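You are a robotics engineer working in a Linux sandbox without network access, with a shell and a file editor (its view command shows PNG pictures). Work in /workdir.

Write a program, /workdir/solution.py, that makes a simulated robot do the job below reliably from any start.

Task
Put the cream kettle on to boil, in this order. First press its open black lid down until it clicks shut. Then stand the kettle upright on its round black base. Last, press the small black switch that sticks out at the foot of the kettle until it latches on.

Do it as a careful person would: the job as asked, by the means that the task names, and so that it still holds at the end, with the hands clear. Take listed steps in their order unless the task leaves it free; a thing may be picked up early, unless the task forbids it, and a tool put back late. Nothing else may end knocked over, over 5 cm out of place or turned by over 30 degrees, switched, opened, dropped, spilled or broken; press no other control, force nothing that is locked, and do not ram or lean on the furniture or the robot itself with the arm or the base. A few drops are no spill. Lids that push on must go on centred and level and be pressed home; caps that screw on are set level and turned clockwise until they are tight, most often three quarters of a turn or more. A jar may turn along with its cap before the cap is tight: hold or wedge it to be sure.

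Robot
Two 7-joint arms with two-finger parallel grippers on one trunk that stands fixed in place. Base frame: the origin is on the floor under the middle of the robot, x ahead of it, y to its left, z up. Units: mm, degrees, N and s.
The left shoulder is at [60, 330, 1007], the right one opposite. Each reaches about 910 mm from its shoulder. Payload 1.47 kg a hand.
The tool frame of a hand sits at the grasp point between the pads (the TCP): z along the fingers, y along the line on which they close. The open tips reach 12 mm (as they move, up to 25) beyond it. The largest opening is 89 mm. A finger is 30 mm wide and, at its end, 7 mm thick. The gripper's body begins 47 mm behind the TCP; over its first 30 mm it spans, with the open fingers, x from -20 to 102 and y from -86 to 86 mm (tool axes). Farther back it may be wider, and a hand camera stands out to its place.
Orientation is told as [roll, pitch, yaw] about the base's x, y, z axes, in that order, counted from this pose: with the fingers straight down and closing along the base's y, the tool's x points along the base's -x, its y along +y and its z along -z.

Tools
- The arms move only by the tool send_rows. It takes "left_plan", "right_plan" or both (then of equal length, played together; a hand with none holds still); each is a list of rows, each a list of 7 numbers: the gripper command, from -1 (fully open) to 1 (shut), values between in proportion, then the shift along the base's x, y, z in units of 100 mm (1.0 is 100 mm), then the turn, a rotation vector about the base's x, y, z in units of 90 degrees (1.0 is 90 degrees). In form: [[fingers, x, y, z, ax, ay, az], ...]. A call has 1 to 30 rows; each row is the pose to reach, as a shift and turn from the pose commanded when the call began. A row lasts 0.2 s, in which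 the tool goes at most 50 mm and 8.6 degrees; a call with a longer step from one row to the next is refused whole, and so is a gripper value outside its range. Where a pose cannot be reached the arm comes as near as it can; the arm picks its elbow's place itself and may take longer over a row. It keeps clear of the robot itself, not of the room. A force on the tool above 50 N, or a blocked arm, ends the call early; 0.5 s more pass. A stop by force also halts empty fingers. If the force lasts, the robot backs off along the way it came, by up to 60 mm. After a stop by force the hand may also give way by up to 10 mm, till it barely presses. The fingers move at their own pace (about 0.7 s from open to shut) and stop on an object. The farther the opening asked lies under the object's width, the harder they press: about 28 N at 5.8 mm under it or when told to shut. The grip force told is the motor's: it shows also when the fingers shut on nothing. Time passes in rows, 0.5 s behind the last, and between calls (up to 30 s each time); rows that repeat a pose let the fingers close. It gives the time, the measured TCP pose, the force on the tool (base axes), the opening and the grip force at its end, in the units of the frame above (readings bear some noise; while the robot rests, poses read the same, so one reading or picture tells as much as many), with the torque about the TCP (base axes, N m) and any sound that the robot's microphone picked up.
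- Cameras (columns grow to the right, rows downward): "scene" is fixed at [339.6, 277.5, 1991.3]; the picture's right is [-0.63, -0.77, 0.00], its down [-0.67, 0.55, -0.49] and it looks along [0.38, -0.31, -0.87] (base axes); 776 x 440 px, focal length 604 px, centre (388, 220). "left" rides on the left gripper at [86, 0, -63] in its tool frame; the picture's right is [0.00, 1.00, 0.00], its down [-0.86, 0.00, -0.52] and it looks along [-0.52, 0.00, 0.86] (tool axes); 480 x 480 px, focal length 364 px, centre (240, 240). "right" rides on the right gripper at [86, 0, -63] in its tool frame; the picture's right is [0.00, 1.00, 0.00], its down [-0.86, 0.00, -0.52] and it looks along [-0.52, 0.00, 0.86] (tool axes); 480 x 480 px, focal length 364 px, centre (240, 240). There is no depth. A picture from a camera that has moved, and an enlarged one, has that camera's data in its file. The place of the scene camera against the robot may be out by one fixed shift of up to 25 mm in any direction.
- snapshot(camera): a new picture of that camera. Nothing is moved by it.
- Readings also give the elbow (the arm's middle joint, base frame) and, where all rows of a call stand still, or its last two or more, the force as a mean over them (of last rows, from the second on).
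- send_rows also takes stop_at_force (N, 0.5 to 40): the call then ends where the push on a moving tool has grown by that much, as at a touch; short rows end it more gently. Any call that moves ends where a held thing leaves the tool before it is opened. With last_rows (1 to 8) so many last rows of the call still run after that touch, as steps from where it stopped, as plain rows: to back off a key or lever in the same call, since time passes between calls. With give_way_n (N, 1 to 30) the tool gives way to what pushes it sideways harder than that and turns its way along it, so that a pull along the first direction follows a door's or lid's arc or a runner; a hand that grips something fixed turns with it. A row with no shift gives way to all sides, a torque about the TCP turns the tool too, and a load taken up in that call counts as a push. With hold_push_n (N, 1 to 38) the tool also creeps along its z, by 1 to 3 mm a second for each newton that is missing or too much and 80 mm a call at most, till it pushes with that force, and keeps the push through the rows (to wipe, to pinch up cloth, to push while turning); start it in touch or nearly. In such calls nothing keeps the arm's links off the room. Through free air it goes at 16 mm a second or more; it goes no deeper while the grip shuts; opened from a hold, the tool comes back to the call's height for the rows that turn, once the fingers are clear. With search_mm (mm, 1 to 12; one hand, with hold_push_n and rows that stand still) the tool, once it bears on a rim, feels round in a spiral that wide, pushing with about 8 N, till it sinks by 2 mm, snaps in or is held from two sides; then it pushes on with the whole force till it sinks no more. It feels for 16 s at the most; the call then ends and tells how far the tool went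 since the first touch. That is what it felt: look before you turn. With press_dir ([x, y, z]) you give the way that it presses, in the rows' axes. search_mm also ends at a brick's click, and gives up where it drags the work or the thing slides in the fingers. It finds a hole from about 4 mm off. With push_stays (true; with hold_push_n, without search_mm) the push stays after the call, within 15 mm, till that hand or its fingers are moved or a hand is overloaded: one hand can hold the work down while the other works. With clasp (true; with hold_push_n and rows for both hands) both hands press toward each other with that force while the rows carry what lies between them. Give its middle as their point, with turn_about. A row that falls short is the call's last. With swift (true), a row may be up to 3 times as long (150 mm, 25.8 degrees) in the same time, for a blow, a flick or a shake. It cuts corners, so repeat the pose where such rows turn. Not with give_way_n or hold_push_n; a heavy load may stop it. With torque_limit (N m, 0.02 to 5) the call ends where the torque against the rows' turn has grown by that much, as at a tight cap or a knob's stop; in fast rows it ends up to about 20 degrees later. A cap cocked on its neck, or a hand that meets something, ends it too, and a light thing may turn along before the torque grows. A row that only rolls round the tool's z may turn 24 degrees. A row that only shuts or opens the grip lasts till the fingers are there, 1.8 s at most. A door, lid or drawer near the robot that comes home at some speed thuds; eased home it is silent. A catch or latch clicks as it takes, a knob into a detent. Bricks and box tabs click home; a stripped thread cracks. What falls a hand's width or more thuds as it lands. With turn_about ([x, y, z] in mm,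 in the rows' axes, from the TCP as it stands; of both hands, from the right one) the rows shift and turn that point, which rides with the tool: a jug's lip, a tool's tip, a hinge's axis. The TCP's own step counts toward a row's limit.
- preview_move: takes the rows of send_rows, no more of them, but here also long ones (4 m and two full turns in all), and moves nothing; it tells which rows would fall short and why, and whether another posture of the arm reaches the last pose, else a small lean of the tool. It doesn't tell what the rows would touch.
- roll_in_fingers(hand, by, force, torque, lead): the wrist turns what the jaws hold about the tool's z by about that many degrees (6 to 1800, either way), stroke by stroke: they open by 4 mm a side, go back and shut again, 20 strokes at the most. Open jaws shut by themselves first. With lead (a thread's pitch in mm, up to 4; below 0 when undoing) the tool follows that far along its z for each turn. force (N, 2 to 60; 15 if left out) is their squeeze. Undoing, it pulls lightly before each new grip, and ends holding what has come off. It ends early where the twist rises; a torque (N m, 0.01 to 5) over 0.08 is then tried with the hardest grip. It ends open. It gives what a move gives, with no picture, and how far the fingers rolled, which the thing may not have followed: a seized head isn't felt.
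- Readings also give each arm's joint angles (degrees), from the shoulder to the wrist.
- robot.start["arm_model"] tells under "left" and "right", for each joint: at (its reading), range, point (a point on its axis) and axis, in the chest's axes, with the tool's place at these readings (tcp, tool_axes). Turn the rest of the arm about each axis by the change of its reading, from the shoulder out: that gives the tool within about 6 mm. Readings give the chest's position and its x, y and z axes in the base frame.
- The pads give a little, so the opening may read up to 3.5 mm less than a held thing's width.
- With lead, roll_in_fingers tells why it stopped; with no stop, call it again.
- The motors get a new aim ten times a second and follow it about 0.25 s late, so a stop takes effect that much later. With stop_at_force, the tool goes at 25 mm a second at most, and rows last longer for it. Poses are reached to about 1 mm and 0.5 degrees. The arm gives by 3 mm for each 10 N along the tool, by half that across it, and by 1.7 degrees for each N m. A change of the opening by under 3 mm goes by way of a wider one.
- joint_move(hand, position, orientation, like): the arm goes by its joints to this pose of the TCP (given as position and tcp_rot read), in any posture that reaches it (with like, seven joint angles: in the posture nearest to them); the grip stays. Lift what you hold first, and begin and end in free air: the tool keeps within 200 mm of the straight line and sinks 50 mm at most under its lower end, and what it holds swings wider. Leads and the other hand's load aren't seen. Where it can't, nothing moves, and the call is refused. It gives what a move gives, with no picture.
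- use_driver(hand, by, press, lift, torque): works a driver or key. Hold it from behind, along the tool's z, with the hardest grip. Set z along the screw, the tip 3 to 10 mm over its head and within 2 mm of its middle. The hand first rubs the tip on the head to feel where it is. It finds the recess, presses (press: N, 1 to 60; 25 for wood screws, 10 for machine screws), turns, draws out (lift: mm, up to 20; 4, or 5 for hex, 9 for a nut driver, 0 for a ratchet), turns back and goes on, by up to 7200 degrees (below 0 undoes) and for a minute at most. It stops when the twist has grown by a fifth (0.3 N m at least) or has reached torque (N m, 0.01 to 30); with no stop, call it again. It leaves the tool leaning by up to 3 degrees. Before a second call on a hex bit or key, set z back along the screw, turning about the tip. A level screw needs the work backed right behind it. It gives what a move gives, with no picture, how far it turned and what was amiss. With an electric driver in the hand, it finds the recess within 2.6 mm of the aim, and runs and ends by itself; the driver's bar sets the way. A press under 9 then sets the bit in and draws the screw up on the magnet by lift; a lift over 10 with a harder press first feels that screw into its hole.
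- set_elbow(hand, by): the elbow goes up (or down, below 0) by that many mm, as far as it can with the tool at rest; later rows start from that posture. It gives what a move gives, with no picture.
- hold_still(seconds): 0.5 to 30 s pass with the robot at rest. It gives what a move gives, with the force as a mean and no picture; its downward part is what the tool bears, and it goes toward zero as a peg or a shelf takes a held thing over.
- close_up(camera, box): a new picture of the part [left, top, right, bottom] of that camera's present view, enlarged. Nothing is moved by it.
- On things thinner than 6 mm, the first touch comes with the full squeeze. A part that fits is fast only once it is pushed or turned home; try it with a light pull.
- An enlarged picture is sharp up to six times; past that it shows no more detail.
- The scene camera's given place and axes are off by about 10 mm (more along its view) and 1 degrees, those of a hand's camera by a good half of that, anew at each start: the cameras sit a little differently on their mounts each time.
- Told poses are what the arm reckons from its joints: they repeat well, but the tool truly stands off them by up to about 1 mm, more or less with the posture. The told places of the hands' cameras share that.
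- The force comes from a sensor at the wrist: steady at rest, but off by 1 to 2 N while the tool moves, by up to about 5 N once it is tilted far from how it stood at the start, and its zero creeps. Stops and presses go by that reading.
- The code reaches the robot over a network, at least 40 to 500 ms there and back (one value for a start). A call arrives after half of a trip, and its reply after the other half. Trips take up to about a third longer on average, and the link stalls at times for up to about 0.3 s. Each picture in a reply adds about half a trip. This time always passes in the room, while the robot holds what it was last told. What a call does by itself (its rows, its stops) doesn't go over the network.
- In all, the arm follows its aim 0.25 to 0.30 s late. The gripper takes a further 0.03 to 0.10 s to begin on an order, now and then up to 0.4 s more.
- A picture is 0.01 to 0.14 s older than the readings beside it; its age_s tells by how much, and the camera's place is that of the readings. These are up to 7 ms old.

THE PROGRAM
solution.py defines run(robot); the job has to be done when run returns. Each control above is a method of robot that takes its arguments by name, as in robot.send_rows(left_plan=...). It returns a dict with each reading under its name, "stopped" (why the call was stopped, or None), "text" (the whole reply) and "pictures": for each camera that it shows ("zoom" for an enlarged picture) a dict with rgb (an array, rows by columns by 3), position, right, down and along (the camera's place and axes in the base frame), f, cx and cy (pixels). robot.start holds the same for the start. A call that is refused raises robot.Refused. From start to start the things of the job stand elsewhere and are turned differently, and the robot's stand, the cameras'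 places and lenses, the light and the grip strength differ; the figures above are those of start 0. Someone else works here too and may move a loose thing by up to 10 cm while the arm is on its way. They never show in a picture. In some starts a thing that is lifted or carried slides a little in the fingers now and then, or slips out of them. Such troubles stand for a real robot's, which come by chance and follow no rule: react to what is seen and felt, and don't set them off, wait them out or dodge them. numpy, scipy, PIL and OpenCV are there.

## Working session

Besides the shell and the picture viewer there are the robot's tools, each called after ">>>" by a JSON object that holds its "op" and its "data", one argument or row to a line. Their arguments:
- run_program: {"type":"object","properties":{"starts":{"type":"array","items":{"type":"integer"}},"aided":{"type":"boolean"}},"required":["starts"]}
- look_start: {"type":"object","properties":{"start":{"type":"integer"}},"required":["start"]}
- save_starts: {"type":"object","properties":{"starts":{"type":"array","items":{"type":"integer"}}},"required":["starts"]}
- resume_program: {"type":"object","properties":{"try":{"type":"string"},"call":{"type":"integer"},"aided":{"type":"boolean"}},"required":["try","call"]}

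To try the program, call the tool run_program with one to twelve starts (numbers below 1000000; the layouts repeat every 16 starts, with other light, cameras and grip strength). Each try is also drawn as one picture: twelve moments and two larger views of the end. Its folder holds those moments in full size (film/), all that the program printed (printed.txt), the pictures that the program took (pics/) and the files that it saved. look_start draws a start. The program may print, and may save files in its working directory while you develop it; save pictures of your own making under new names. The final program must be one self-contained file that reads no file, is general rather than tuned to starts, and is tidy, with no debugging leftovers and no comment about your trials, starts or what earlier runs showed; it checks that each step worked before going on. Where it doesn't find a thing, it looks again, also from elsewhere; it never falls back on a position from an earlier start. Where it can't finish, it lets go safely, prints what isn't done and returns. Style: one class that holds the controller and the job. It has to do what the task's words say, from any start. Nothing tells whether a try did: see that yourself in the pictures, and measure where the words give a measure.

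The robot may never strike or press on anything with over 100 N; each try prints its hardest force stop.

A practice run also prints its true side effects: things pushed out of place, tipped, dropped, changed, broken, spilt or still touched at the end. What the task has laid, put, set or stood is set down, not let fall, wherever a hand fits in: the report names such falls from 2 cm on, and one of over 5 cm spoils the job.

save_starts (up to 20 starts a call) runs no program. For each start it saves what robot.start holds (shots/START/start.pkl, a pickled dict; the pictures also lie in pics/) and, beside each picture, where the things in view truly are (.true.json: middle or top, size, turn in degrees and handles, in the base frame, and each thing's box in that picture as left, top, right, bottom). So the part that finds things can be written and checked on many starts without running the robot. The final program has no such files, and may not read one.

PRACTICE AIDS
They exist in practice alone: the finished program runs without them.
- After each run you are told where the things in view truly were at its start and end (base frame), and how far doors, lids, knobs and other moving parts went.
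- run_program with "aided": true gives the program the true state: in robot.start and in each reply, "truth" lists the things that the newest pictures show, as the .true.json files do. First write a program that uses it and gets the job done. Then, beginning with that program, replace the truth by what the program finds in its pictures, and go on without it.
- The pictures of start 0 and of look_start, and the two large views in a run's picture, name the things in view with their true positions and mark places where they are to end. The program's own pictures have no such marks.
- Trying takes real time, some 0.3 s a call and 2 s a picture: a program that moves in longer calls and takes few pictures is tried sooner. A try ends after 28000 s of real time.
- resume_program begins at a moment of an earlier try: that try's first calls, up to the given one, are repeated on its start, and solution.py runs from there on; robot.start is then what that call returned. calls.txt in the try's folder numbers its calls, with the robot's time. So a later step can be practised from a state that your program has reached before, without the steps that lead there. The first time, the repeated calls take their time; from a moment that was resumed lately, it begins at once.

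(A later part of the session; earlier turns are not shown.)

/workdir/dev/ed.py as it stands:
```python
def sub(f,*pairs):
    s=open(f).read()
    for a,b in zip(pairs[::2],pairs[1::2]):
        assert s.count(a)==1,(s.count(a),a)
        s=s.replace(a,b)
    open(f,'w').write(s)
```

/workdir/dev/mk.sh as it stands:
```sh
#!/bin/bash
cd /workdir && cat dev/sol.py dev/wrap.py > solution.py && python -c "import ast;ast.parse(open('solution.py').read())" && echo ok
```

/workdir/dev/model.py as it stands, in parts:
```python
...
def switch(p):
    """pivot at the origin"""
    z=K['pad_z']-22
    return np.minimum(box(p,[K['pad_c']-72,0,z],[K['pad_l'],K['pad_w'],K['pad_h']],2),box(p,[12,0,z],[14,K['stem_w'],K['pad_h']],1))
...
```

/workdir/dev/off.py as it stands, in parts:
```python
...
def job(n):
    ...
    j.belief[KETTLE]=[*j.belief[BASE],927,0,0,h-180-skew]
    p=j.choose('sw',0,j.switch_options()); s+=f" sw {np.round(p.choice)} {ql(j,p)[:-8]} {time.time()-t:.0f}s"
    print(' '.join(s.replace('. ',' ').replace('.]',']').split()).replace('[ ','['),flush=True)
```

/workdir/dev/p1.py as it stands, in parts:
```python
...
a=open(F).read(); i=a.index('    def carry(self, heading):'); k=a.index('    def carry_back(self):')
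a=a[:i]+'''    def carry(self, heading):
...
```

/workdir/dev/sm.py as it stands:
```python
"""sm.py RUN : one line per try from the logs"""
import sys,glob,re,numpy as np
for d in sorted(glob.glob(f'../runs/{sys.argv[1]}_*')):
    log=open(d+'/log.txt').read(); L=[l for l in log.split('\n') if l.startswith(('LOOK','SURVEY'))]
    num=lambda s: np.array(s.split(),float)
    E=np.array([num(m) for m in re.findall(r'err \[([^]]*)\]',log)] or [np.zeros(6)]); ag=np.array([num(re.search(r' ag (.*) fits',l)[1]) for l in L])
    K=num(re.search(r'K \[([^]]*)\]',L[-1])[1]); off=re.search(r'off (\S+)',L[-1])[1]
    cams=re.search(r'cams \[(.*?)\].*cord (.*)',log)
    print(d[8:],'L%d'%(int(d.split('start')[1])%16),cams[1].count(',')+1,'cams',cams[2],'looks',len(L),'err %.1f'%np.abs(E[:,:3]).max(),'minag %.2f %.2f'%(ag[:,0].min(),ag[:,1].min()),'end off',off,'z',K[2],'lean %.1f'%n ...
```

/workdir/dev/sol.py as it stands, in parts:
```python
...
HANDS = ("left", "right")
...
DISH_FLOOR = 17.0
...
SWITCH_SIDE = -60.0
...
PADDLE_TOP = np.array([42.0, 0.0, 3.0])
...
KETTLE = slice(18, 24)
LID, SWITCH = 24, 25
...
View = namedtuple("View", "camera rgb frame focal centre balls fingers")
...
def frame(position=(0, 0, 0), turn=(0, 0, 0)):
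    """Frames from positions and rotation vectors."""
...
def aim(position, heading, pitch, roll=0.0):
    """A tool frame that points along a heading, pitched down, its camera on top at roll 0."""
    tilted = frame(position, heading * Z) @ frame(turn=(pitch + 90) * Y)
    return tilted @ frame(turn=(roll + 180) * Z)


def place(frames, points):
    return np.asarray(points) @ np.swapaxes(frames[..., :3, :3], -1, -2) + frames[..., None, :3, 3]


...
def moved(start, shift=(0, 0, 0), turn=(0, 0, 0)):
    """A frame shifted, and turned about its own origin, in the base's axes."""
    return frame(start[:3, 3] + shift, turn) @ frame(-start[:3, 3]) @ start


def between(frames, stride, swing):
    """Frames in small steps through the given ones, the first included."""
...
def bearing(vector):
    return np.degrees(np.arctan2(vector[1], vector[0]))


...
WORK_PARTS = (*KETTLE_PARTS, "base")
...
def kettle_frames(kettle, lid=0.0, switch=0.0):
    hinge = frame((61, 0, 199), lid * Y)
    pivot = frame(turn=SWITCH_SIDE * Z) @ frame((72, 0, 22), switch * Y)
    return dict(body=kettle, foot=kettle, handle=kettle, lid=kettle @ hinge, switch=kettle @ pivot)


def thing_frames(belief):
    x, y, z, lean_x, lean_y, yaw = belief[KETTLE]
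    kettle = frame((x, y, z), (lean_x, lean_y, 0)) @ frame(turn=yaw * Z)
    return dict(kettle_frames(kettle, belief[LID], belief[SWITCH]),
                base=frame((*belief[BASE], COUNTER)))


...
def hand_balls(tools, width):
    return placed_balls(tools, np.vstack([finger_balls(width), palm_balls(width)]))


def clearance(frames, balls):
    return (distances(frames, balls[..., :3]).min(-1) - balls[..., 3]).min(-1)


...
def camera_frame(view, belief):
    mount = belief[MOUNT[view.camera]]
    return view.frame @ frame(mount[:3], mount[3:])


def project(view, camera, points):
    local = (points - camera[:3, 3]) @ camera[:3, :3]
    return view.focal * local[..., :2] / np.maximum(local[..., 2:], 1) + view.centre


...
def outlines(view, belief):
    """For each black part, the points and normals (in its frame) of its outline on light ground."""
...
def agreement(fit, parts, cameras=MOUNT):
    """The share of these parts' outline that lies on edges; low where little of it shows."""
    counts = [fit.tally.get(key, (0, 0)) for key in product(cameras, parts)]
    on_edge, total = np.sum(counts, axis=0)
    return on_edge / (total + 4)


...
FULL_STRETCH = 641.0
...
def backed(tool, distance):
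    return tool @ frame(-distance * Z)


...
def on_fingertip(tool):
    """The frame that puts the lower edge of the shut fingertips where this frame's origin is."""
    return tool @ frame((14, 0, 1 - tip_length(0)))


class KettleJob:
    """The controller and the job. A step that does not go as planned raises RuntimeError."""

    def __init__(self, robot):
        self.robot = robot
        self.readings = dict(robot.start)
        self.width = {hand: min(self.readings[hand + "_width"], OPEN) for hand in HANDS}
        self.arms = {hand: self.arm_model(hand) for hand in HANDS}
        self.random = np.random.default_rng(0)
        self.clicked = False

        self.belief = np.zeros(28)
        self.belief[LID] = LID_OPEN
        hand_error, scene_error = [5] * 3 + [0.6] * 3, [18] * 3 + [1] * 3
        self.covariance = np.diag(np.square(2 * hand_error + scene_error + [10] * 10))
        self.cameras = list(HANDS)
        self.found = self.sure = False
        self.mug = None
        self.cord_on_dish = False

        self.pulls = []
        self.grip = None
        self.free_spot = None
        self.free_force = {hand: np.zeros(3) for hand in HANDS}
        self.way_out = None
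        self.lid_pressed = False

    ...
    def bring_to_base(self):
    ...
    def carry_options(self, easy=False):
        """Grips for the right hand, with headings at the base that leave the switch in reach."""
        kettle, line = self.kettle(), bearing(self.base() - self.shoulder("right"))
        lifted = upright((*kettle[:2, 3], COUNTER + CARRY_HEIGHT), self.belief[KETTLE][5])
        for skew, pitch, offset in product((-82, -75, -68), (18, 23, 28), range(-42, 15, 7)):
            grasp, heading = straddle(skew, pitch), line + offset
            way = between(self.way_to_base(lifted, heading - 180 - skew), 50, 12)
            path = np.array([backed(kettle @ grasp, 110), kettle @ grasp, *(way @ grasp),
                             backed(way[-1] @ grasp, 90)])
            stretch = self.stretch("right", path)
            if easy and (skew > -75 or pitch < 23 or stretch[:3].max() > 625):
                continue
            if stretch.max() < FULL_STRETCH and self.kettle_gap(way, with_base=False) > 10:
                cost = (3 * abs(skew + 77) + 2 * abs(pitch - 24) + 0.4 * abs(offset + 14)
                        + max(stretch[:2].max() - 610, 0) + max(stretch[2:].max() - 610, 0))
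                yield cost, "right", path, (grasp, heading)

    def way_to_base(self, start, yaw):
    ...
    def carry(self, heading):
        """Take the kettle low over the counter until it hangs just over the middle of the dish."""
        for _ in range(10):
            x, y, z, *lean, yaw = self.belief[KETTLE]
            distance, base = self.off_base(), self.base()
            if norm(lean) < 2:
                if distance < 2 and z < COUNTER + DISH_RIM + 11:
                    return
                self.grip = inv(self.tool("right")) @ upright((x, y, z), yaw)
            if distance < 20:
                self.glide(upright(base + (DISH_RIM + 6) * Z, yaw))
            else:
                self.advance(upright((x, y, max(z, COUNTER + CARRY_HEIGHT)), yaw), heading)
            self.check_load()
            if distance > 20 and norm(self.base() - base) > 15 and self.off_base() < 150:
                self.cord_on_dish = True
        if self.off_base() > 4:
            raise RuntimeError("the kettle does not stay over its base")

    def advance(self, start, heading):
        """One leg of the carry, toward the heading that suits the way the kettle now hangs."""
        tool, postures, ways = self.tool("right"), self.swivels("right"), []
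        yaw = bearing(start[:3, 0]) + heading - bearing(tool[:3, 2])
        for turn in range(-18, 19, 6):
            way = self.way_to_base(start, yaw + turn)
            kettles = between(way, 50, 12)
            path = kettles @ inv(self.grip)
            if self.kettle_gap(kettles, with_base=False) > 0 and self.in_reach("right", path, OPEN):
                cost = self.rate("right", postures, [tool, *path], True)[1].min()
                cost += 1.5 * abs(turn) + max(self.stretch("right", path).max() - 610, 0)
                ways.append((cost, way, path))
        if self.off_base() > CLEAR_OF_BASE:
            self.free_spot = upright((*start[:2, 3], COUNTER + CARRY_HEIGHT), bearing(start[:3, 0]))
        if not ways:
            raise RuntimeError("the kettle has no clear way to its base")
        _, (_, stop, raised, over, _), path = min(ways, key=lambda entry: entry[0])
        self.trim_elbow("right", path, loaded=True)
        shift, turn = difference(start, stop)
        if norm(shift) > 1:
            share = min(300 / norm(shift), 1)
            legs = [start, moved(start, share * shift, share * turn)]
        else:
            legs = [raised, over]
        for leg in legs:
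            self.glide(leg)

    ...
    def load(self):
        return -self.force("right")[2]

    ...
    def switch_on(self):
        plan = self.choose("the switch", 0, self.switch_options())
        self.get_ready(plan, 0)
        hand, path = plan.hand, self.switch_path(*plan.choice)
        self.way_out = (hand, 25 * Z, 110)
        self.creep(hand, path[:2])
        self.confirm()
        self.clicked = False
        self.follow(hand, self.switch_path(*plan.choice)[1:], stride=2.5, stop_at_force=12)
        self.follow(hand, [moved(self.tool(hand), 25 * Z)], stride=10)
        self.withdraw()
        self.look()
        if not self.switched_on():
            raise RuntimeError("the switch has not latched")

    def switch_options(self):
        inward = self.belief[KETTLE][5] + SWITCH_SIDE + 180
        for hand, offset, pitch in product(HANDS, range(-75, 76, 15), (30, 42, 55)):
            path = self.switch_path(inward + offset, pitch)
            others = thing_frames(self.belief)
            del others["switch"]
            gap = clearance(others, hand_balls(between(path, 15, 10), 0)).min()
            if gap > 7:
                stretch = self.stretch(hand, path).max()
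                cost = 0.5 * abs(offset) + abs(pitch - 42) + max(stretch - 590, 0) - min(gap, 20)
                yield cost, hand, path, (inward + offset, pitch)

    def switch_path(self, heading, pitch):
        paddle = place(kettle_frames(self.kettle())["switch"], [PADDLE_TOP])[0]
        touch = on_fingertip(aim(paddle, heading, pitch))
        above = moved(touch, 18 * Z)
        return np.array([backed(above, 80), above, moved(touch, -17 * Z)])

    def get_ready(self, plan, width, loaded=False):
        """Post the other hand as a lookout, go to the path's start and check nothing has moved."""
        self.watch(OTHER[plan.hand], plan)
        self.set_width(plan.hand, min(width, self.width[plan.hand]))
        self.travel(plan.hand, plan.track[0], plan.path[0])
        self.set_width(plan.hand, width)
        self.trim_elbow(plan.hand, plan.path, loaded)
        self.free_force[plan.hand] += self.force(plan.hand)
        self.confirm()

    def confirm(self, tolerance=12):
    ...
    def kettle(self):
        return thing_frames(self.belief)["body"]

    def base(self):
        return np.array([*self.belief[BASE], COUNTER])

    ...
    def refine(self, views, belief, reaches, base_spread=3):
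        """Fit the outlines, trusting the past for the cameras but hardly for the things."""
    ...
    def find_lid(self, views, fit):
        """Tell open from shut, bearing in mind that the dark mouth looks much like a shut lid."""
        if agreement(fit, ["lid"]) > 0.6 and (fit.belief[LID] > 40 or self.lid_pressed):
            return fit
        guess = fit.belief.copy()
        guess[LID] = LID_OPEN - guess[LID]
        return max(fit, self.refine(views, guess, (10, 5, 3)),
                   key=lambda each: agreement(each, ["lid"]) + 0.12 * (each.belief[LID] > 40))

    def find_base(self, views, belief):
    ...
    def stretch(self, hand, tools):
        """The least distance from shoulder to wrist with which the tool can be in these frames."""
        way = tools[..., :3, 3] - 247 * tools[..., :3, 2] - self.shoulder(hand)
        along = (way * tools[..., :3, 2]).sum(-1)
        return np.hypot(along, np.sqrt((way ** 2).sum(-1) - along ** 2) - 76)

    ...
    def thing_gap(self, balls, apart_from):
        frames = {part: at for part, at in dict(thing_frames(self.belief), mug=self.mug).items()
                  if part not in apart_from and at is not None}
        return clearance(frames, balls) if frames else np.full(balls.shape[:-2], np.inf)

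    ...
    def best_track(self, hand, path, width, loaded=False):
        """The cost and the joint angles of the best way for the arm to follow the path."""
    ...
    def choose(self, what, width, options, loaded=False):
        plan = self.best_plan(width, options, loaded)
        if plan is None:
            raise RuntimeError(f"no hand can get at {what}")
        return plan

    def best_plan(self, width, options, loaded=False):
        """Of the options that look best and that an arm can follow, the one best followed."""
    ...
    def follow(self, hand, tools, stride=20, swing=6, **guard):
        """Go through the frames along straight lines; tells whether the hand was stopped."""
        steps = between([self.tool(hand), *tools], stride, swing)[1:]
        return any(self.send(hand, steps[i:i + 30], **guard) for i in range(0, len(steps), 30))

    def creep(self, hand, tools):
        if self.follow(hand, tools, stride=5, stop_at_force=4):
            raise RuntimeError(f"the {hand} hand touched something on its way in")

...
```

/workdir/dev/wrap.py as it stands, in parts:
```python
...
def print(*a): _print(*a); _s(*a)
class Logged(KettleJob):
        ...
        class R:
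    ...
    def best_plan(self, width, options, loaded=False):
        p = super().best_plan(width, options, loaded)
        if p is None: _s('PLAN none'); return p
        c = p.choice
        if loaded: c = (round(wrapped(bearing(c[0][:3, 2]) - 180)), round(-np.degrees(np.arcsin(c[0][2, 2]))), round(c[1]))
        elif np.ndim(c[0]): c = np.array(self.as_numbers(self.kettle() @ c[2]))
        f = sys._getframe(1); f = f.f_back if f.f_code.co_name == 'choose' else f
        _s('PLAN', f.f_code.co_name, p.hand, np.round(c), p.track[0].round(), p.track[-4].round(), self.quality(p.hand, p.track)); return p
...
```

```bash
cd /workdir/dev; cat > t.py <<'E'
from off import *
np.set_printoptions(suppress=True,precision=1,linewidth=200)
j=job(3); f=sorted(glob.glob('../runs/038_start877779/look_*.pkl'))[-1]; v,b,a,l=pickle.load(open(f,'rb')); j.belief=a.copy()
def path(heading,pitch,roll,dx=0):
    paddle = place(kettle_frames(j.kettle())["switch"], [PADDLE_TOP+(dx,0,0)])[0]
    touch = on_fingertip(aim(paddle, heading, pitch)); above = moved(touch, 18 * Z)
    return np.array([moved(backed(above, 45),45*Z), above, moved(touch, -17 * Z)])
for yaw in range(-145,-80,7):
  j.belief[KETTLE][5]=yaw; inward=yaw+SWITCH_SIDE+180; R=[]
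  o=thing_frames(j.belief); del o['switch']
  for off in range(-88,89,8):
    for pitch in range(20,64,7):
      p=path(inward+off,pitch,0); B=hand_balls(between(p,15,10),0)
      g=clearance(o,B).min(); m=clearance({'mug':j.mug},B).min()
      if j.stretch('right',p).max()<FULL_STRETCH: R.append((round(min(g,m)),off,pitch,round(g),round(m)))
  R.sort(reverse=True); out=[]
  for r in R:
    if np.isfinite(j.best_track('right',path(inward+r[1],r[2],0),0)[0]): out.append(r[1:])
    if len(out)==4: break
  print(yaw,sum(r[0]>8 for r in R),out)
E
python t.py
```

```text
-145 12 [(-40, 20, 17, 21), (-32, 34, 16, 16), (-32, 41, 15, 18), (-16, 48, 14, 14)]
-138 6 [(-40, 48, 14, 13), (-32, 48, 14, 12), (-48, 27, 16, 11), (-48, 20, 16, 11)]
-131 4 [(-48, 48, 14, 13), (-40, 48, 14, 10), (-56, 27, 16, 10), (-32, 48, 14, 9)]
-124 3 [(-56, 48, 15, 11), (-48, 55, 9, 11), (-48, 48, 15, 9), (56, 62, 7, 14)]
-117 2 [(72, 41, 9, 12), (64, 48, 15, 9), (72, 34, 8, 13), (72, 27, 8, 14)]
-110 12 [(64, 34, 17, 20), (64, 27, 17, 22), (64, 20, 17, 24), (64, 41, 16, 18)]
-103 16 [(56, 20, 18, 34), (48, 27, 18, 22), (48, 20, 18, 23), (56, 34, 17, 29)]
-96 24 [(40, 27, 19, 33), (40, 20, 19, 35), (32, 27, 19, 24), (32, 20, 19, 25)]
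-89 29 [(16, 20, 21, 28), (8, 20, 21, 21), (32, 20, 20, 47), (24, 20, 20, 37)]
-82 31 [(8, 20, 22, 40), (0, 20, 22, 33), (24, 20, 21, 59), (16, 20, 21, 49)]
```

```bash
cd /workdir/dev; cp sol.py old/sol_v5.py; cat > e.py <<'E'
from ed import sub
sub('sol.py',
'''class KettleJob:
''','''def switch_presses():
    """Paths of the shut hand, in the kettle's frame, that press the switch; and how slanted."""
    others = dict(kettle_frames(np.eye(4)), base=frame(-DISH_FLOOR * Z))
    paddle = place(others.pop("switch"), [PADDLE_TOP])[0]
    for offset, pitch in product(range(-72, 73, 8), range(20, 56, 7)):
        touch = on_fingertip(aim(paddle, SWITCH_SIDE + 180 + offset, pitch))
        above = moved(touch, 18 * Z)
        path = np.array([moved(backed(above, 65), 40 * Z), above, moved(touch, -17 * Z)])
        gap = clearance(others, hand_balls(between(path, 15, 10), 0)).min()
        if gap > 8:
            yield path, 0.5 * abs(offset) + abs(pitch - 41) + 2 * max(16 - gap, 0)


class KettleJob:
''',
'''        self.random = np.random.default_rng(0)
''','''        self.presses, self.slants = map(np.array, zip(*switch_presses()))
        self.random = np.random.default_rng(0)
''',
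'''        plan = self.choose("the switch", 0, self.switch_options())
        self.get_ready(plan, 0)
        hand, path = plan.hand, self.switch_path(*plan.choice)
        self.way_out = (hand, 25 * Z, 110)
        self.creep(hand, path[:2])
        self.confirm()
        self.clicked = False
        self.follow(hand, self.switch_path(*plan.choice)[1:], stride=2.5, stop_at_force=12)
''','''        plan = self.best_plan(0, self.switch_options())
        if plan is None:
            print("The switch faces an obstacle, so the kettle is turned on its base.")
            self.bring_to_base()
            return
        self.get_ready(plan, 0)
        hand, press = plan.hand, plan.choice
        self.way_out = (hand, 50 * Z, 85)
        self.creep(hand, self.kettle() @ press[:2])
        self.confirm()
        self.follow(hand, self.kettle() @ press[1:], stride=2.5, stop_at_force=12)
''')
s=open('sol.py').read()
a=s.index('    def switch_options(self):'); b=s.index('    def get_ready(')
s=s[:a]+'''    def switch_options(self):
        kettle = self.kettle()
        for hand in HANDS:
            for press, slant, room in zip(self.presses, self.slants, self.switch_room(hand, kettle)):
                if room > 8:
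                    stretch = self.stretch(hand, kettle @ press).max()
                    cost = slant + max(stretch - 590, 0) + 3 * max(22 - room, 0)
                    yield cost, hand, kettle @ press, press

    def switch_room(self, hand, kettle):
        """For each press, how far the hand stays from other things; 0 where it cannot reach."""
        paths = kettle @ self.presses
        gaps = self.thing_gap(hand_balls(paths, 0), WORK_PARTS).min(1)
        return np.where(self.stretch(hand, paths).max(1) < FULL_STRETCH - 5, gaps, 0)

    def switch_hindrance(self, kettle):
        """The cost of a place on the base that leaves the hand little room at the switch."""
        return 6 * max(22 - np.sort(self.switch_room("right", kettle))[-3], 0)

'''+s[b:]
open('sol.py','w').write(s)
sub('sol.py',
'''                        + max(stretch[:2].max() - 610, 0) + max(stretch[2:].max() - 610, 0))
''','''                        + max(stretch[:2].max() - 610, 0) + max(stretch[2:].max() - 610, 0)
                        + self.switch_hindrance(way[-1]))
''',
'''                ways.append((cost, way, path))
''','''                ways.append((cost + self.switch_hindrance(way[-1]), way, path))
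''',
'''        for _ in range(10):
            x, y, z, *lean, yaw''','''        for leg in range(10):
            x, y, z, *lean, yaw''',
'''            if distance < 20:
                self.glide''','''            if distance < 20 and leg > 0:
                self.glide''')
sub('wrap.py',"        elif np.ndim(c[0]): c","        elif isinstance(c, np.ndarray): c = [bearing(p.path[1][:3, 2]), -np.degrees(np.arcsin(c[1][2, 2])), self.thing_gap(hand_balls(p.path, 0), WORK_PARTS).min()]\n        elif np.ndim(c[0]): c")
sub('off.py','sw {np.round(p.choice)}','sw {np.round([bearing(p.path[1][:3, 2]), -np.degrees(np.arcsin(p.choice[1][2, 2])), j.thing_gap(hand_balls(p.path, 0), WORK_PARTS).min()])}')
E
python e.py; (python off.py 3 8 0 1 2 4 5 6 > o1.txt & python off.py 7 9 10 11 12 13 14 15 > o2.txt; wait); cat o1.txt o2.txt | sed 's/ q \[[^]]*\] \[[^]]*\]//' | cut -c1-260
```

```text
3 [739 99 174] lid l | shove r [739 99 -116] | skew -75 p 28 h 4 str 570 gap 71 ag 58 tq 38.4 sw [59 41 15] gap 107 ag 80 7s
8 [633 119 -59] lid r | skew -75 p 28 h -7 str 566 gap 48 ag 56 tq 38.2 sw [-40 48 19] gap 91 ag 75 5s
0 [703 164 -54] lid l | skew -75 p 23 h 9 str 586 gap 36 ag 61 tq 45.9 sw [40 41 30] gap 48 ag 101 4s
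1 [675 233 -130] lid l | skew -75 p 23 h -12 str 593 gap 76 ag 54 tq 44.8 sw [27 41 32] gap 44 ag 89 4s
2 [724 9 -135] lid r | skew -75 p 23 h -31 str 615 gap 51 ag 68 tq 45.1 sw [-16 34 116] gap 68 ag 77 4s
4 [760 250 -26] lid l | shove l [647 137 -26] | skew -82 p 23 h -34 str 612 gap 47 ag 58 tq 45.5 sw [-12 41 98] gap 68 ag 80 5s
5 [661 -45 172] lid l | shove r [661 -45 -118] | skew -82 p 28 h -31 str 630 gap 60 ag 52 tq 47.7 sw [-9 41 105] gap 58 ag 80 7s
6 [738 233 -160] lid l | shove l [738 233 -90] | skew -75 p 23 h -9 str 572 gap 62 ag 73 tq 44.7 sw [6 41 101] gap 71 ag 70 7s
7 [790 120 -144] lid l | pull [172 12 26] [-13 8] gap 29 ag 39 | shove r [790 120 -104] | skew -75 p 23 h -29 str 624 gap 60 ag 59 tq 46.3 sw [-6 34 116] gap 60 ag 77 7s
9 [765 149 -121] lid l | skew -75 p 23 h -16 str 557 gap 71 ag 77 tq 43.2 sw [-9 41 22] gap 70 ag 62 4s
10 [721 162 -121] lid r | skew -75 p 23 h -20 str 549 gap 61 ag 61 tq 45.5 sw [-21 41 47] gap 58 ag 84 5s
11 [766 121 -158] lid l | pull [189 14 26] [-19 -5] gap 39 ag 44 | shove r [766 121 -103] | skew -75 p 23 h -28 str 606 gap 67 ag 76 tq 43.7 sw [-5 41 127] gap 76 ag 80 8s
12 [636 64 -68] lid r | skew -75 p 28 h -20 str 610 gap 38 ag 58 tq 45.5 sw [-13 41 105] gap 62 ag 83 4s
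13 [629 152 -102] lid r | pull [177 5 26] [-12 8] gap 24 ag 33 | pull [178 18 26] [-25 16] gap 26 ag 44 | skew -75 p 23 h -23 str 628 gap 68 ag 54 tq 46.9 sw [0 34 122] gap 64 ag 72 5s
14 [649 228 -28] lid l | shove l [649 228 -53] | skew -75 p 28 h 1 str 583 gap 40 ag 62 tq 42.0 sw [16 41 41] gap 57 ag 68 5s
15 [638 182 -174] lid l | pull [189 14 26] [-19 -5] gap 38 ag 44 | shove r [638 182 -104] | skew -75 p 23 h -28 str 606 gap 66 ag 76 tq 43.8 sw [-5 41 126] gap 74 ag 80 8s
```

```bash
cd /workdir; grep -l REFUSED runs/03[3-8]*/log.txt; for f in $(grep -l REFUSED runs/03[3-8]*/log.txt); do grep -B4 -A8 REFUSED $f | cut -c1-210; echo; done; grep -h -B12 -A3 "lid is not as" runs/038_start433335/log.txt | cut -c1-170
```

```text
runs/037_start15007/log.txt
runs/038_start211117/log.txt
40 withdraw r t 99.8 [851. -78. 1035.] F [3.0, -1.6, 0.2] w 0.0 22.7
LOOK 4 K [637.9 182.8 909.9 -0. -0. -173.5] [-0.5 2.4] off 424.6 ag 0.98 0.97 0.85 0.93 0.86 fits 1 err [0.1 0. -0.1 -0.1 0. 0.1] true -0.0 0.0 dB [-0.2 -0.3] mug [597. -237. 70.]
PLAN none
PLAN bring_to_base right [638. 183. 910. -0. -0. -104.] [123. 80. -107. 94. 61. 59. 22.] [93. 43. -85. 105. 96. 73. -95.] gap 162 agil 96 tq 30.6
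REFUSED joint_move it found no way there; nothing moved
Setback: it found no way there; nothing moved
LOOK 5 K [637.7 183.4 910.2 0. 0. -173.5] [-0.5 0.6] off 424.4 ag 0.98 0.96 0.85 0.95 0.93 fits 1 err [-0.1 0.6 0.2 -0. 0. 0.1] true -0.0 0.0 dB [-0.7 0.2] mug [597. -237. 70.]
PLAN none
PLAN bring_to_base right [638. 183. 910. 0. 0. -104.] [13. 33. 73. 92. -83. 78. 94.] [-37. 71. 94. 106. -62. 39. -11.] gap 75 agil 80 tq 32.5
LOOK 6 K [637.6 183.5 910.2 0. 0. -173.5] [-0.5 1.] off 424.2 ag 0.96 0.93 0.85 0.95 0.93 fits 1 err [-0.2 0.7 0.1 -0. 0. 0.1] true -0.0 0.0 dB [-1. 0.4] mug [597. -237. 70.]
62 shove r t 150.1 [505. 209. 1024.] F [2.4, -2.2, 0.2] w 0.0 22.0
LOOK 7 K [637.7 183.5 910.1 -0. 0. -173.6] [-0.4 1.3] off 424.1 ag 0.94 0.93 0.85 0.90 0.93 fits 1 err [-0.1 0.7 0. -0.1 0. 0.1] true -0.0 0.0 dB [-0.8 0.5] mug [597. -237. 70.]
66 shove r t 160.8 [584. 63. 1024.] F [-1.7, -4.7, -0.4] w 0.0 22.8

53 pull_base r t 113.2 [865. -48. 963.] F [-0.2, -0.9, -0.2] w 0.0 22.1
54 withdraw r t 117.0 [840. -58. 1035.] F [0.2, -0.9, -0.3] w 0.0 22.7
LOOK 8 K [627.5 151.7 909.9 -0. 0. -101.6] [-0.7 1.4] off 363.8 ag 0.95 0.96 0.76 0.93 0.96 fits 1 mug [597. -237. 70.]
PLAN bring_to_base right [-75 23 -23] [132. 61. -93. 130. 55. 7. 53.] [57. 79. -86. 62. 43. 30. 81.] gap 63 agil 53 tq 47.1
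REFUSED joint_move it found no way there; nothing moved
Setback: it found no way there; nothing moved
LOOK 9 K [627.5 151.5 909.8 -0. 0. -101.6] [-0.4 1.] off 363.4 ag 0.91 0.84 0.88 0.90 0.97 fits 1 mug [597. -237. 70.]
PLAN bring_to_base right [-75 23 -16] [133. 56. -93. 132. 38. 3. 67.] [48. 71. -68. 59. 29. 19. 79.] gap 45 agil 61 tq 47.0
67 set_width r t 137.5 [512. 25. 1057.] F [0.0, -0.4, -0.2] w 88.9 0.0
LOOK 10 K [627.5 152.2 909.9 -0. 0. -101.8] [-0.7 0.6] off 363.5 ag 0.94 0.90 0.83 0.95 0.96 fits 1 mug [597. -237. 70.]
71 pick_up r t 142.8 [563. 29. 1035.] F [-0.1, -0.6, -0.5] w 88.9 0.0
LOOK 11 K [627.7 152.3 910. -0. 0. -101.8] [-0.9 0.6] off 363.5 ag 0.91 0.87 0.80 0.91 0.96 fits 1 mug [597. -237. 70.]
75 set_width r t 146.1 [563. 28. 1036.] F [-0.2, -0.6, -0.5] w 80.0 0.1

28 set_width l t 68.3 [584. 374. 1289.] F [-0.6, -0.4, 1.7] w 88.8 0.1
29 set_width r t 70.1 [637. -171. 1288.] F [0.0, -0.5, 0.5] w 0.0 17.5
jm 31 r off 28 elbow 48 from [27. 28. -41. 77. 79. 50. -59.] want [52. 59. -79. 58. 84. 38. -30.] got [46. 46. -52. 61. 56. 25. -24.] []
LOOK 3 K [789.7 118.7 910. 0. -0. -143.6] [0.1 3.8] off 314.6 ag 0.94 0.97 0.60 0.86 0.88 fits 2 mug [597. -288. 70.]
37 pull_base r t 82.7 [909. -113. 970.] F [-0.2, 0.7, 1.6] w 0.0 16.4
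38 pull_base r t 85.6 [910. -112. 952.] F [0.9, 1.5, 2.4] w 0.0 17.0 ['stopped in row 12 (right hand): the force on the tool changed by as much as']
39 pull_base r t 89.4 [888. -117. 964.] F [1.3, 1.6, 1.9] w 0.0 17.5
40 withdraw r t 93.2 [861. -123. 1037.] F [-0.2, 0.6, 1.3] w 0.0 16.3
LOOK 4 K [789.8 118.6 910. 0. -0. -143.6] [0.1 4.] off 305.2 ag 0.95 0.97 0.71 0.82 0.89 fits 1 mug [597. -288. 70.]
PLAN none
PLAN bring_to_base right [790. 119. 910. 0. -0. -104.] [112. 36. -86. 116. 119. 25. -45.] [52. 50. -65. 83. 111. 86. -58.] gap 67 agil 75 tq 40.0
LOOK 5 K [789.7 118.4 910.1 -0. 0. -143.7] [82. 1.3] off 305.0 ag 0.76 0.92 0.00 0.85 0.90 fits 2 mug [597. -288. 70.]
Setback: the lid is not as it seemed
LOOK 6 K [789.5 118.2 910.1 0. 0. -143.7] [-0.5 1.7] off 305.0 ag 0.91 0.92 0.32 0.87 0.89 fits 2 mug [597. -288. 70.]
PLAN none
PLAN bring_to_base right [789. 118. 910. 0. 0. -104.] [111. 32. -84. 115. 119. 22. -48.] [52. 48. -63. 83. 109. 85. -59.] gap 68 agil 69 tq 40.0
```

```bash
cd /workdir/dev; cat > e.py <<'E'
from ed import sub
sub('sol.py','''        return max(fit, self.refine(views, guess, (10, 5, 3)),
                   key=lambda each: agreement(each, ["lid"]) + 0.12 * (each.belief[LID] > 40))
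''','''        other = self.refine(views, guess, (10, 5, 3))
        if agreement(other, ["lid"]) < 0.45:
            return fit
        return max(fit, other, key=lambda f: agreement(f, ["lid"]) + 0.12 * (f.belief[LID] > 40))
''')
E
python e.py; cat > t.py <<'E'
from off import *
import cv2
j=job(7); v,b,a,l=pickle.load(open('../runs/038_start433335/look_05.pkl','rb')); v=[View(*x) for x in v]
j.belief,j.covariance=b[0],b[1]
f=j.refine(v,j.belief,(16,7,3)); print({k:tuple(map(int,x)) for k,x in f.tally.items()}, f.belief[18:].round(1))
ims=[]
for x in v:
    im=x.rgb.copy(); fr=dict(thing_frames(f.belief),**x.fingers)
    for part,(p,n) in outlines(x,f.belief).items():
        for q in project(x,camera_frame(x,f.belief),place(fr[part],p)): cv2.circle(im,tuple(int(c) for c in q),1,(0,255,0) if part=='lid' else (255,0,0),-1)
    ims.append(cv2.resize(im,(int(im.shape[1]*480/im.shape[0]),480)))
cv2.imwrite('t.png',np.hstack(ims)[...,::-1])
E
python t.py; ./mk.sh
```

```text
{('left', np.str_('base')): (41, 50), ('left', np.str_('fingers')): (68, 70), ('left', np.str_('foot')): (44, 48), ('left', np.str_('handle')): (90, 90), ('left', np.str_('lid')): (0, 1), ('left', np.str_('switch')): (18, 26), ('right', np.str_('foot')): (35, 37), ('right', np.str_('handle')): (59, 72), ('right', np.str_('lid')): (1, 7), ('right', np.str_('switch')): (26, 26), ('scene', np.str_('base')): (83, 86), ('scene', np.str_('handle')): (48, 48), ('scene', np.str_('switch')): (26, 26)} [ 789.8  118.5  910.1   -0.     0.  -143.7   -2.     1.2  965.4 -130.8]
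ok
```

View /workdir/dev/t.png

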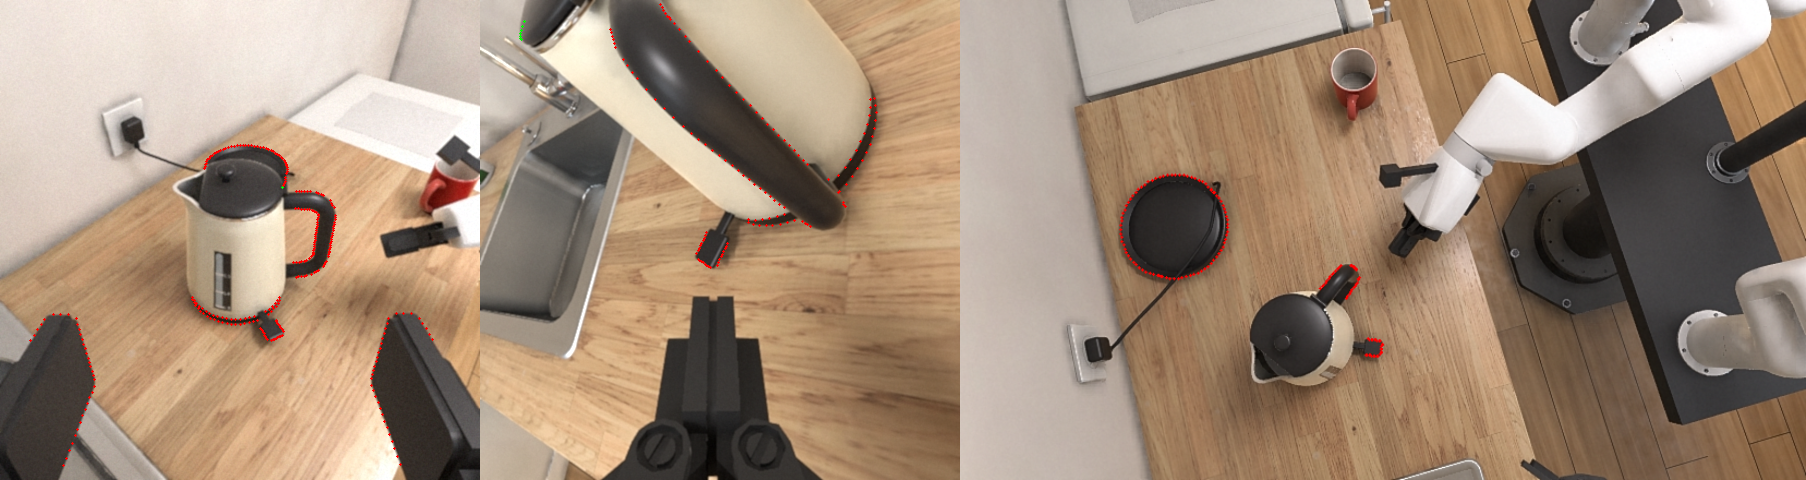

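>>> {"op": "run_program", "data": {
  "starts": [877779,20003,21000,22007,23005,24004,25006,26009]
}}

```text
start 877779: the program ran to its end; ended at 239 s after 119 calls; force stops 0; side effects: none; picture: runs/039_start877779/film.png
truly, at the start (base frame, mm): kettle lid middle [686.0, 104.0, 1166.0], turned to 81.8 degrees (shut 0.0, open 82.0); kettle middle [708.0, 102.0, 1008.0], turned 174.0 degrees; kettle base top [886.0, -273.0, 927.0], turned -41.0 degrees; kettle switch middle [694.0, 201.0, 932.0], turned to 0.0 degrees (shut 0.0, open 14.0)
truly, at the end (base frame, mm): kettle lid middle [888.0, -275.0, 1125.0], turned to -0.0 degrees (shut 0.0, open 82.0); kettle middle [888.0, -303.0, 1024.0], turned -90.0 degrees; kettle switch middle [792.0, -326.0, 939.0], turned to 14.0 degrees (shut 0.0, open 14.0); mug middle [650.0, -270.0, 957.0], turned 70.0 degrees; kettle base middle [886.0, -273.0, 921.0], turned -41.0 degrees; napkin middle [879.0, -721.0, 850.0], its own corners [[718.0, -568.0, 851.0], [726.0, -870.0, 851.0], [1030.0, -868.0, 851.0], [1022.0, -566.0, 851.0]], 100% lying open; kettle base cord middle [1004.0, -51.0, 961.0]
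truly, parts that move: kettle lid turns from 0 (shut) to 82 (open) degrees: 81.8 at the start, -0 to 81.8 on the way, -0 at the end; kettle switch turns from 0 (shut) to 14 (open) degrees: 0 at the start, 0 to 14 on the way, 14 at the end; top sink unit drawer slides from 0 (shut) to 475 (open) mm: 0 at the start, 0 to 0 on the way, 0 at the end
Done: the lid is shut, the kettle is on its base and switched on.

start 20003: the program ran to its end; ended at 239 s after 119 calls; force stops 0; side effects: none; picture: runs/039_start20003/film.png
truly, at the start (base frame, mm): kettle lid middle [686.0, 104.0, 1166.0], turned to 81.8 degrees (shut 0.0, open 82.0); kettle middle [708.0, 102.0, 1008.0], turned 174.0 degrees; kettle base top [886.0, -273.0, 927.0], turned -41.0 degrees; kettle switch middle [694.0, 201.0, 932.0], turned to 0.0 degrees (shut 0.0, open 14.0)
truly, at the end (base frame, mm): kettle lid middle [890.0, -277.0, 1125.0], turned to -0.0 degrees (shut 0.0, open 82.0); kettle middle [886.0, -305.0, 1024.0], turned -97.0 degrees; kettle switch middle [788.0, -317.0, 939.0], turned to 14.0 degrees (shut 0.0, open 14.0); mug middle [650.0, -270.0, 957.0], turned 70.0 degrees; kettle base middle [886.0, -273.0, 921.0], turned -41.0 degrees; kettle base cord middle [1004.0, -51.0, 961.0]; napkin middle [879.0, -721.0, 850.0], its own corners [[718.0, -568.0, 851.0], [726.0, -870.0, 851.0], [1030.0, -868.0, 851.0], [1022.0, -566.0, 851.0]], 100% lying open
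truly, parts that move: kettle lid turns from 0 (shut) to 82 (open) degrees: 81.8 at the start, -0 to 81.8 on the way, -0 at the end; kettle switch turns from 0 (shut) to 14 (open) degrees: 0 at the start, 0 to 14 on the way, 14 at the end; top sink unit drawer slides from 0 (shut) to 475 (open) mm: 0 at the start, 0 to 0 on the way, 0 at the end
Done: the lid is shut, the kettle is on its base and switched on.

start 21000: the program ran to its end; ended at 217 s after 95 calls; force stops 0; side effects: none; picture: runs/039_start21000/film.png
truly, at the start (base frame, mm): kettle lid middle [661.0, 74.0, 1166.0], turned to 81.8 degrees (shut 0.0, open 82.0); kettle middle [649.0, 92.0, 1008.0], turned -59.0 degrees; kettle base top [908.0, -225.0, 927.0], turned -55.0 degrees; kettle switch middle [579.0, 22.0, 932.0], turned to 0.0 degrees (shut 0.0, open 14.0)
truly, at the end (base frame, mm): kettle lid middle [910.0, -231.0, 1125.0], turned to -0.0 degrees (shut 0.0, open 82.0); kettle middle [900.0, -257.0, 1024.0], turned -109.0 degrees; kettle switch middle [802.0, -247.0, 939.0], turned to 14.0 degrees (shut 0.0, open 14.0); mug middle [650.0, -270.0, 957.0], turned 70.0 degrees; kettle base middle [908.0, -225.0, 921.0], turned -55.0 degrees; top sink unit drawer middle [775.0, -79.0, 778.0], slid to 0.0 (shut 0.0, open 475.0); kettle base cord middle [1031.0, -4.0, 938.0]
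truly, parts that move: kettle lid turns from 0 (shut) to 82 (open) degrees: 81.8 at the start, -0 to 81.8 on the way, -0 at the end; kettle switch turns from 0 (shut) to 14 (open) degrees: 0 at the start, 0 to 14 on the way, 14 at the end; top sink unit drawer slides from 0 (shut) to 475 (open) mm: 0 at the start, 0 to 0 on the way, 0 at the end; second sink unit drawer slides from 0 (shut) to 475 (open) mm: 0 at the start, 0 to 0 on the way, 0 at the end
Done: the lid is shut, the kettle is on its base and switched on.

start 22007: the program ran to its end; ended at 303 s after 138 calls; force stops 0; side effects: none; picture: runs/039_start22007/film.png
truly, at the start (base frame, mm): kettle lid middle [747.0, 88.0, 1166.0], turned to 81.8 degrees (shut 0.0, open 82.0); kettle middle [765.0, 101.0, 1008.0], turned -144.0 degrees; kettle base top [978.0, -132.0, 927.0], turned 84.0 degrees; kettle switch middle [688.0, 165.0, 932.0], turned to 0.0 degrees (shut 0.0, open 14.0)
truly, at the end (base frame, mm): kettle lid middle [964.0, -143.0, 1128.0], turned to -0.0 degrees (shut 0.0, open 82.0); kettle middle [942.0, -159.0, 1027.0], turned -133.0 degrees; kettle switch middle [853.0, -109.0, 946.0], turned to 14.0 degrees (shut 0.0, open 14.0); kettle base cord middle [970.0, -54.0, 952.0]; kettle base middle [961.0, -130.0, 921.0], turned 74.0 degrees; mug middle [600.0, -270.0, 957.0], turned 70.0 degrees; kettle plug middle [1088.0, 60.0, 1060.0], turned -90.0 degrees
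truly, parts that move: kettle lid turns from 0 (shut) to 82 (open) degrees: 81.8 at the start, -0 to 81.8 on the way, -0 at the end; kettle switch turns from 0 (shut) to 14 (open) degrees: 0 at the start, 0 to 14 on the way, 14 at the end; tap spout turns from 0 (shut) to 60 (open) degrees: 0 at the start, 0 to 0 on the way, 0 at the end
Done: the lid is shut, the kettle is on its base and switched on.
Mind: the cord lay across the base and runs under the kettle.

start 23005: the program ran to its end; ended at 220 s after 138 calls; force stops 0; side effects: none; picture: runs/039_start23005/film.png
truly, at the start (base frame, mm): kettle lid middle [618.0, 100.0, 1166.0], turned to 81.8 degrees (shut 0.0, open 82.0); kettle middle [622.0, 121.0, 1008.0], turned -102.0 degrees; kettle base top [978.0, -49.0, 927.0], turned 89.0 degrees; kettle switch middle [522.0, 118.0, 932.0], turned to 0.0 degrees (shut 0.0, open 14.0)
truly, at the end (base frame, mm): kettle lid middle [949.0, -32.0, 1128.0], turned to -0.0 degrees (shut 0.0, open 82.0); kettle middle [931.0, -49.0, 1027.0], turned -125.0 degrees; kettle switch middle [837.0, -10.0, 945.0], turned to 14.0 degrees (shut 0.0, open 14.0); kettle base cord middle [958.0, 34.0, 946.0]; kettle base middle [949.0, -18.0, 921.0], turned 67.0 degrees; mug middle [600.0, -220.0, 957.0], turned 70.0 degrees; top sink unit drawer middle [725.0, -29.0, 778.0], slid to 0.0 (shut 0.0, open 475.0); kettle plug middle [1088.0, 110.0, 1060.0], turned -90.0 degrees; second sink unit drawer middle [725.0, -29.0, 635.0], slid to 0.0 (shut 0.0, open 475.0)
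truly, parts that move: kettle lid turns from 0 (shut) to 82 (open) degrees: 81.8 at the start, -0 to 81.8 on the way, -0 at the end; kettle switch turns from 0 (shut) to 14 (open) degrees: 0 at the start, 0 to 14 on the way, 14 at the end; top sink unit drawer slides from 0 (shut) to 475 (open) mm: 0 at the start, 0 to 0 on the way, 0 at the end; second sink unit drawer slides from 0 (shut) to 475 (open) mm: 0 at the start, 0 to 0 on the way, 0 at the end
Done: the lid is shut, the kettle is on its base and switched on.
Mind: the cord lay across the base and runs under the kettle.

start 24004: the program ran to its end; ended at 304 s after 154 calls; force stops 0; side effects: none; picture: runs/039_start24004/film.png
truly, at the start (base frame, mm): kettle lid middle [808.0, 227.0, 1166.0], turned to 81.8 degrees (shut 0.0, open 82.0); kettle middle [788.0, 236.0, 1008.0], turned -26.0 degrees; kettle base top [942.0, -200.0, 927.0], turned -22.0 degrees; kettle switch middle [767.0, 139.0, 932.0], turned to 0.0 degrees (shut 0.0, open 14.0)
truly, at the end (base frame, mm): kettle lid middle [944.0, -207.0, 1125.0], turned to -0.0 degrees (shut 0.0, open 82.0); kettle middle [927.0, -230.0, 1024.0], turned -125.0 degrees; kettle switch middle [835.0, -194.0, 939.0], turned to 14.0 degrees (shut 0.0, open 14.0); kettle base middle [942.0, -200.0, 921.0], turned -22.0 degrees; mug middle [600.0, -320.0, 957.0], turned 70.0 degrees; kettle base cord middle [987.0, -8.0, 935.0]; kettle plug middle [1088.0, 10.0, 1060.0], turned -90.0 degrees
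truly, parts that move: kettle lid turns from 0 (shut) to 82 (open) degrees: 81.8 at the start, -0 to 81.8 on the way, -0 at the end; kettle switch turns from 0 (shut) to 14 (open) degrees: 0 at the start, 0 to 14 on the way, 14 at the end; tap spout turns from 0 (shut) to 60 (open) degrees: 0 at the start, 0 to 0 on the way, 0 at the end; tap lever turns from 0 (shut) to 40 (open) degrees: 0 at the start, 0 to 0 on the way, 0 at the end; top sink unit drawer slides from 0 (shut) to 475 (open) mm: 0 at the start, 0 to 0 on the way, 0 at the end; second sink unit drawer slides from 0 (shut) to 475 (open) mm: 0 at the start, 0 to 0 on the way, 0 at the end
Done: the lid is shut, the kettle is on its base and switched on.

start 25006: the program ran to its end; ended at 226 s after 109 calls; force stops 0; side effects: none; picture: runs/039_start25006/film.png
truly, at the start (base frame, mm): kettle lid middle [696.0, 203.0, 1166.0], turned to 81.8 degrees (shut 0.0, open 82.0); kettle middle [677.0, 213.0, 1008.0], turned -28.0 degrees; kettle base top [903.0, -108.0, 927.0], turned -67.0 degrees; kettle switch middle [652.0, 117.0, 932.0], turned to 0.0 degrees (shut 0.0, open 14.0)
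truly, at the end (base frame, mm): kettle lid middle [904.0, -114.0, 1125.0], turned to -0.0 degrees (shut 0.0, open 82.0); kettle middle [890.0, -138.0, 1024.0], turned -119.0 degrees; kettle switch middle [795.0, -113.0, 939.0], turned to 14.0 degrees (shut 0.0, open 14.0); mug middle [600.0, -270.0, 957.0], turned 70.0 degrees; kettle base middle [903.0, -108.0, 921.0], turned -67.0 degrees; kettle base cord middle [1023.0, 73.0, 935.0]; kettle plug middle [1088.0, 60.0, 1060.0], turned -90.0 degrees
truly, parts that move: kettle lid turns from 0 (shut) to 82 (open) degrees: 81.8 at the start, -0 to 81.8 on the way, -0 at the end; kettle switch turns from 0 (shut) to 14 (open) degrees: 0 at the start, 0 to 14 on the way, 14 at the end; tap spout turns from 0 (shut) to 60 (open) degrees: 0 at the start, 0 to 0 on the way, 0 at the end; top sink unit drawer slides from 0 (shut) to 475 (open) mm: 0 at the start, 0 to 0 on the way, 0 at the end; second sink unit drawer slides from 0 (shut) to 475 (open) mm: 0 at the start, 0 to 0 on the way, 0 at the end
Done: the lid is shut, the kettle is on its base and switched on.

start 26009: the program ran to its end; ended at 166 s after 101 calls; force stops 0; side effects: none; picture: runs/039_start26009/film.png
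truly, at the start (base frame, mm): kettle lid middle [739.0, 103.0, 1166.0], turned to 81.8 degrees (shut 0.0, open 82.0); kettle middle [749.0, 122.0, 1008.0], turned -121.0 degrees; kettle base top [851.0, -160.0, 927.0], turned -4.0 degrees; kettle switch middle [654.0, 150.0, 932.0], turned to 0.0 degrees (shut 0.0, open 14.0)
truly, at the end (base frame, mm): kettle lid middle [852.0, -163.0, 1125.0], turned to -0.0 degrees (shut 0.0, open 82.0); kettle middle [842.0, -189.0, 1024.0], turned -109.0 degrees; kettle switch middle [744.0, -180.0, 939.0], turned to 14.0 degrees (shut 0.0, open 14.0); mug middle [600.0, -270.0, 957.0], turned 70.0 degrees; kettle base middle [851.0, -160.0, 921.0], turned -5.0 degrees; kettle base cord middle [929.0, -1.0, 960.0]
truly, parts that move: kettle lid turns from 0 (shut) to 82 (open) degrees: 81.8 at the start, -0 to 81.8 on the way, -0 at the end; kettle switch turns from 0 (shut) to 14 (open) degrees: 0 at the start, 0 to 14 on the way, 14 at the end; tap spout turns from 0 (shut) to 60 (open) degrees: 0 at the start, 0 to 0 on the way, 0 at the end
Done: the lid is shut, the kettle is on its base and switched on.
```

```bash
cd /workdir/dev; python sm.py 039; grep -h "PLAN switch" ../runs/039*/log.txt | cut -c1-60
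```

```text
039_start20003 L3 3 cams False [4, 1, 1] looks 18 err 0.0 minag 0.88 0.67 end off 3.6 z 926.2 lean 0.3 shoves 1 glides 5 held [58] 
039_start21000 L8 3 cams False [73, 2, 5] looks 15 err 0.0 minag 0.88 0.58 end off 3.2 z 926.0 lean 0.1 shoves 0 glides 5 held [58, 59] 
039_start22007 L7 3 cams True [7, 9, 15] looks 22 err 0.0 minag 0.91 0.81 end off 2.4 z 929.5 lean 2.5 shoves 1 glides 7 held [58] 
039_start23005 L13 3 cams True [14, 5, 11] looks 24 err 0.0 minag 0.88 0.68 end off 1.2 z 929.7 lean 3.0 shoves 0 glides 8 held [58] 
039_start24004 L4 3 cams False [3, 2, 2] looks 24 err 0.0 minag 0.78 0.31 end off 5.4 z 925.4 lean 0.2 shoves 3 glides 5 held [59] 
039_start25006 L14 3 cams False [2, 1, 1] looks 18 err 0.0 minag 0.87 0.60 end off 3.7 z 925.1 lean 0.3 shoves 1 glides 5 held [59] 
039_start26009 L9 3 cams False [1, 3, 1] looks 15 err 0.0 minag 0.92 0.81 end off 1.6 z 926.2 lean 0.1 shoves 0 glides 5 held [58] 
039_start877779 L3 3 cams False [5, 2, 1] looks 18 err 0.0 minag 0.84 0.63 end off 2.8 z 925.9 lean 0.3 shoves 1 glides 5 held [58] 
PLAN switch_on right [55. 41. 21.] [-53. 43. 60. 75. 8. 55. 
PLAN switch_on right [-37. 48. 20.] [-8. 33. 41. 71. -62. 69
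PLAN switch_on right [-11. 34. 117.] [50. 36. -40. 81. -18. 
PLAN switch_on right [-3. 27. 125.] [62. 39. -48. 85. -26. 1
PLAN switch_on right [-5. 41. 77.] [67. 46. -73. 90. 53. 29.
PLAN switch_on right [2. 41. 70.] [77. 38. -70. 97. 43. 24. 
PLAN switch_on right [-29. 41. 26.] [-6. 18. 38. 95. -64. 57
PLAN switch_on right [46. 41. 21.] [-58. 37. 61. 86. 11. 44.
```

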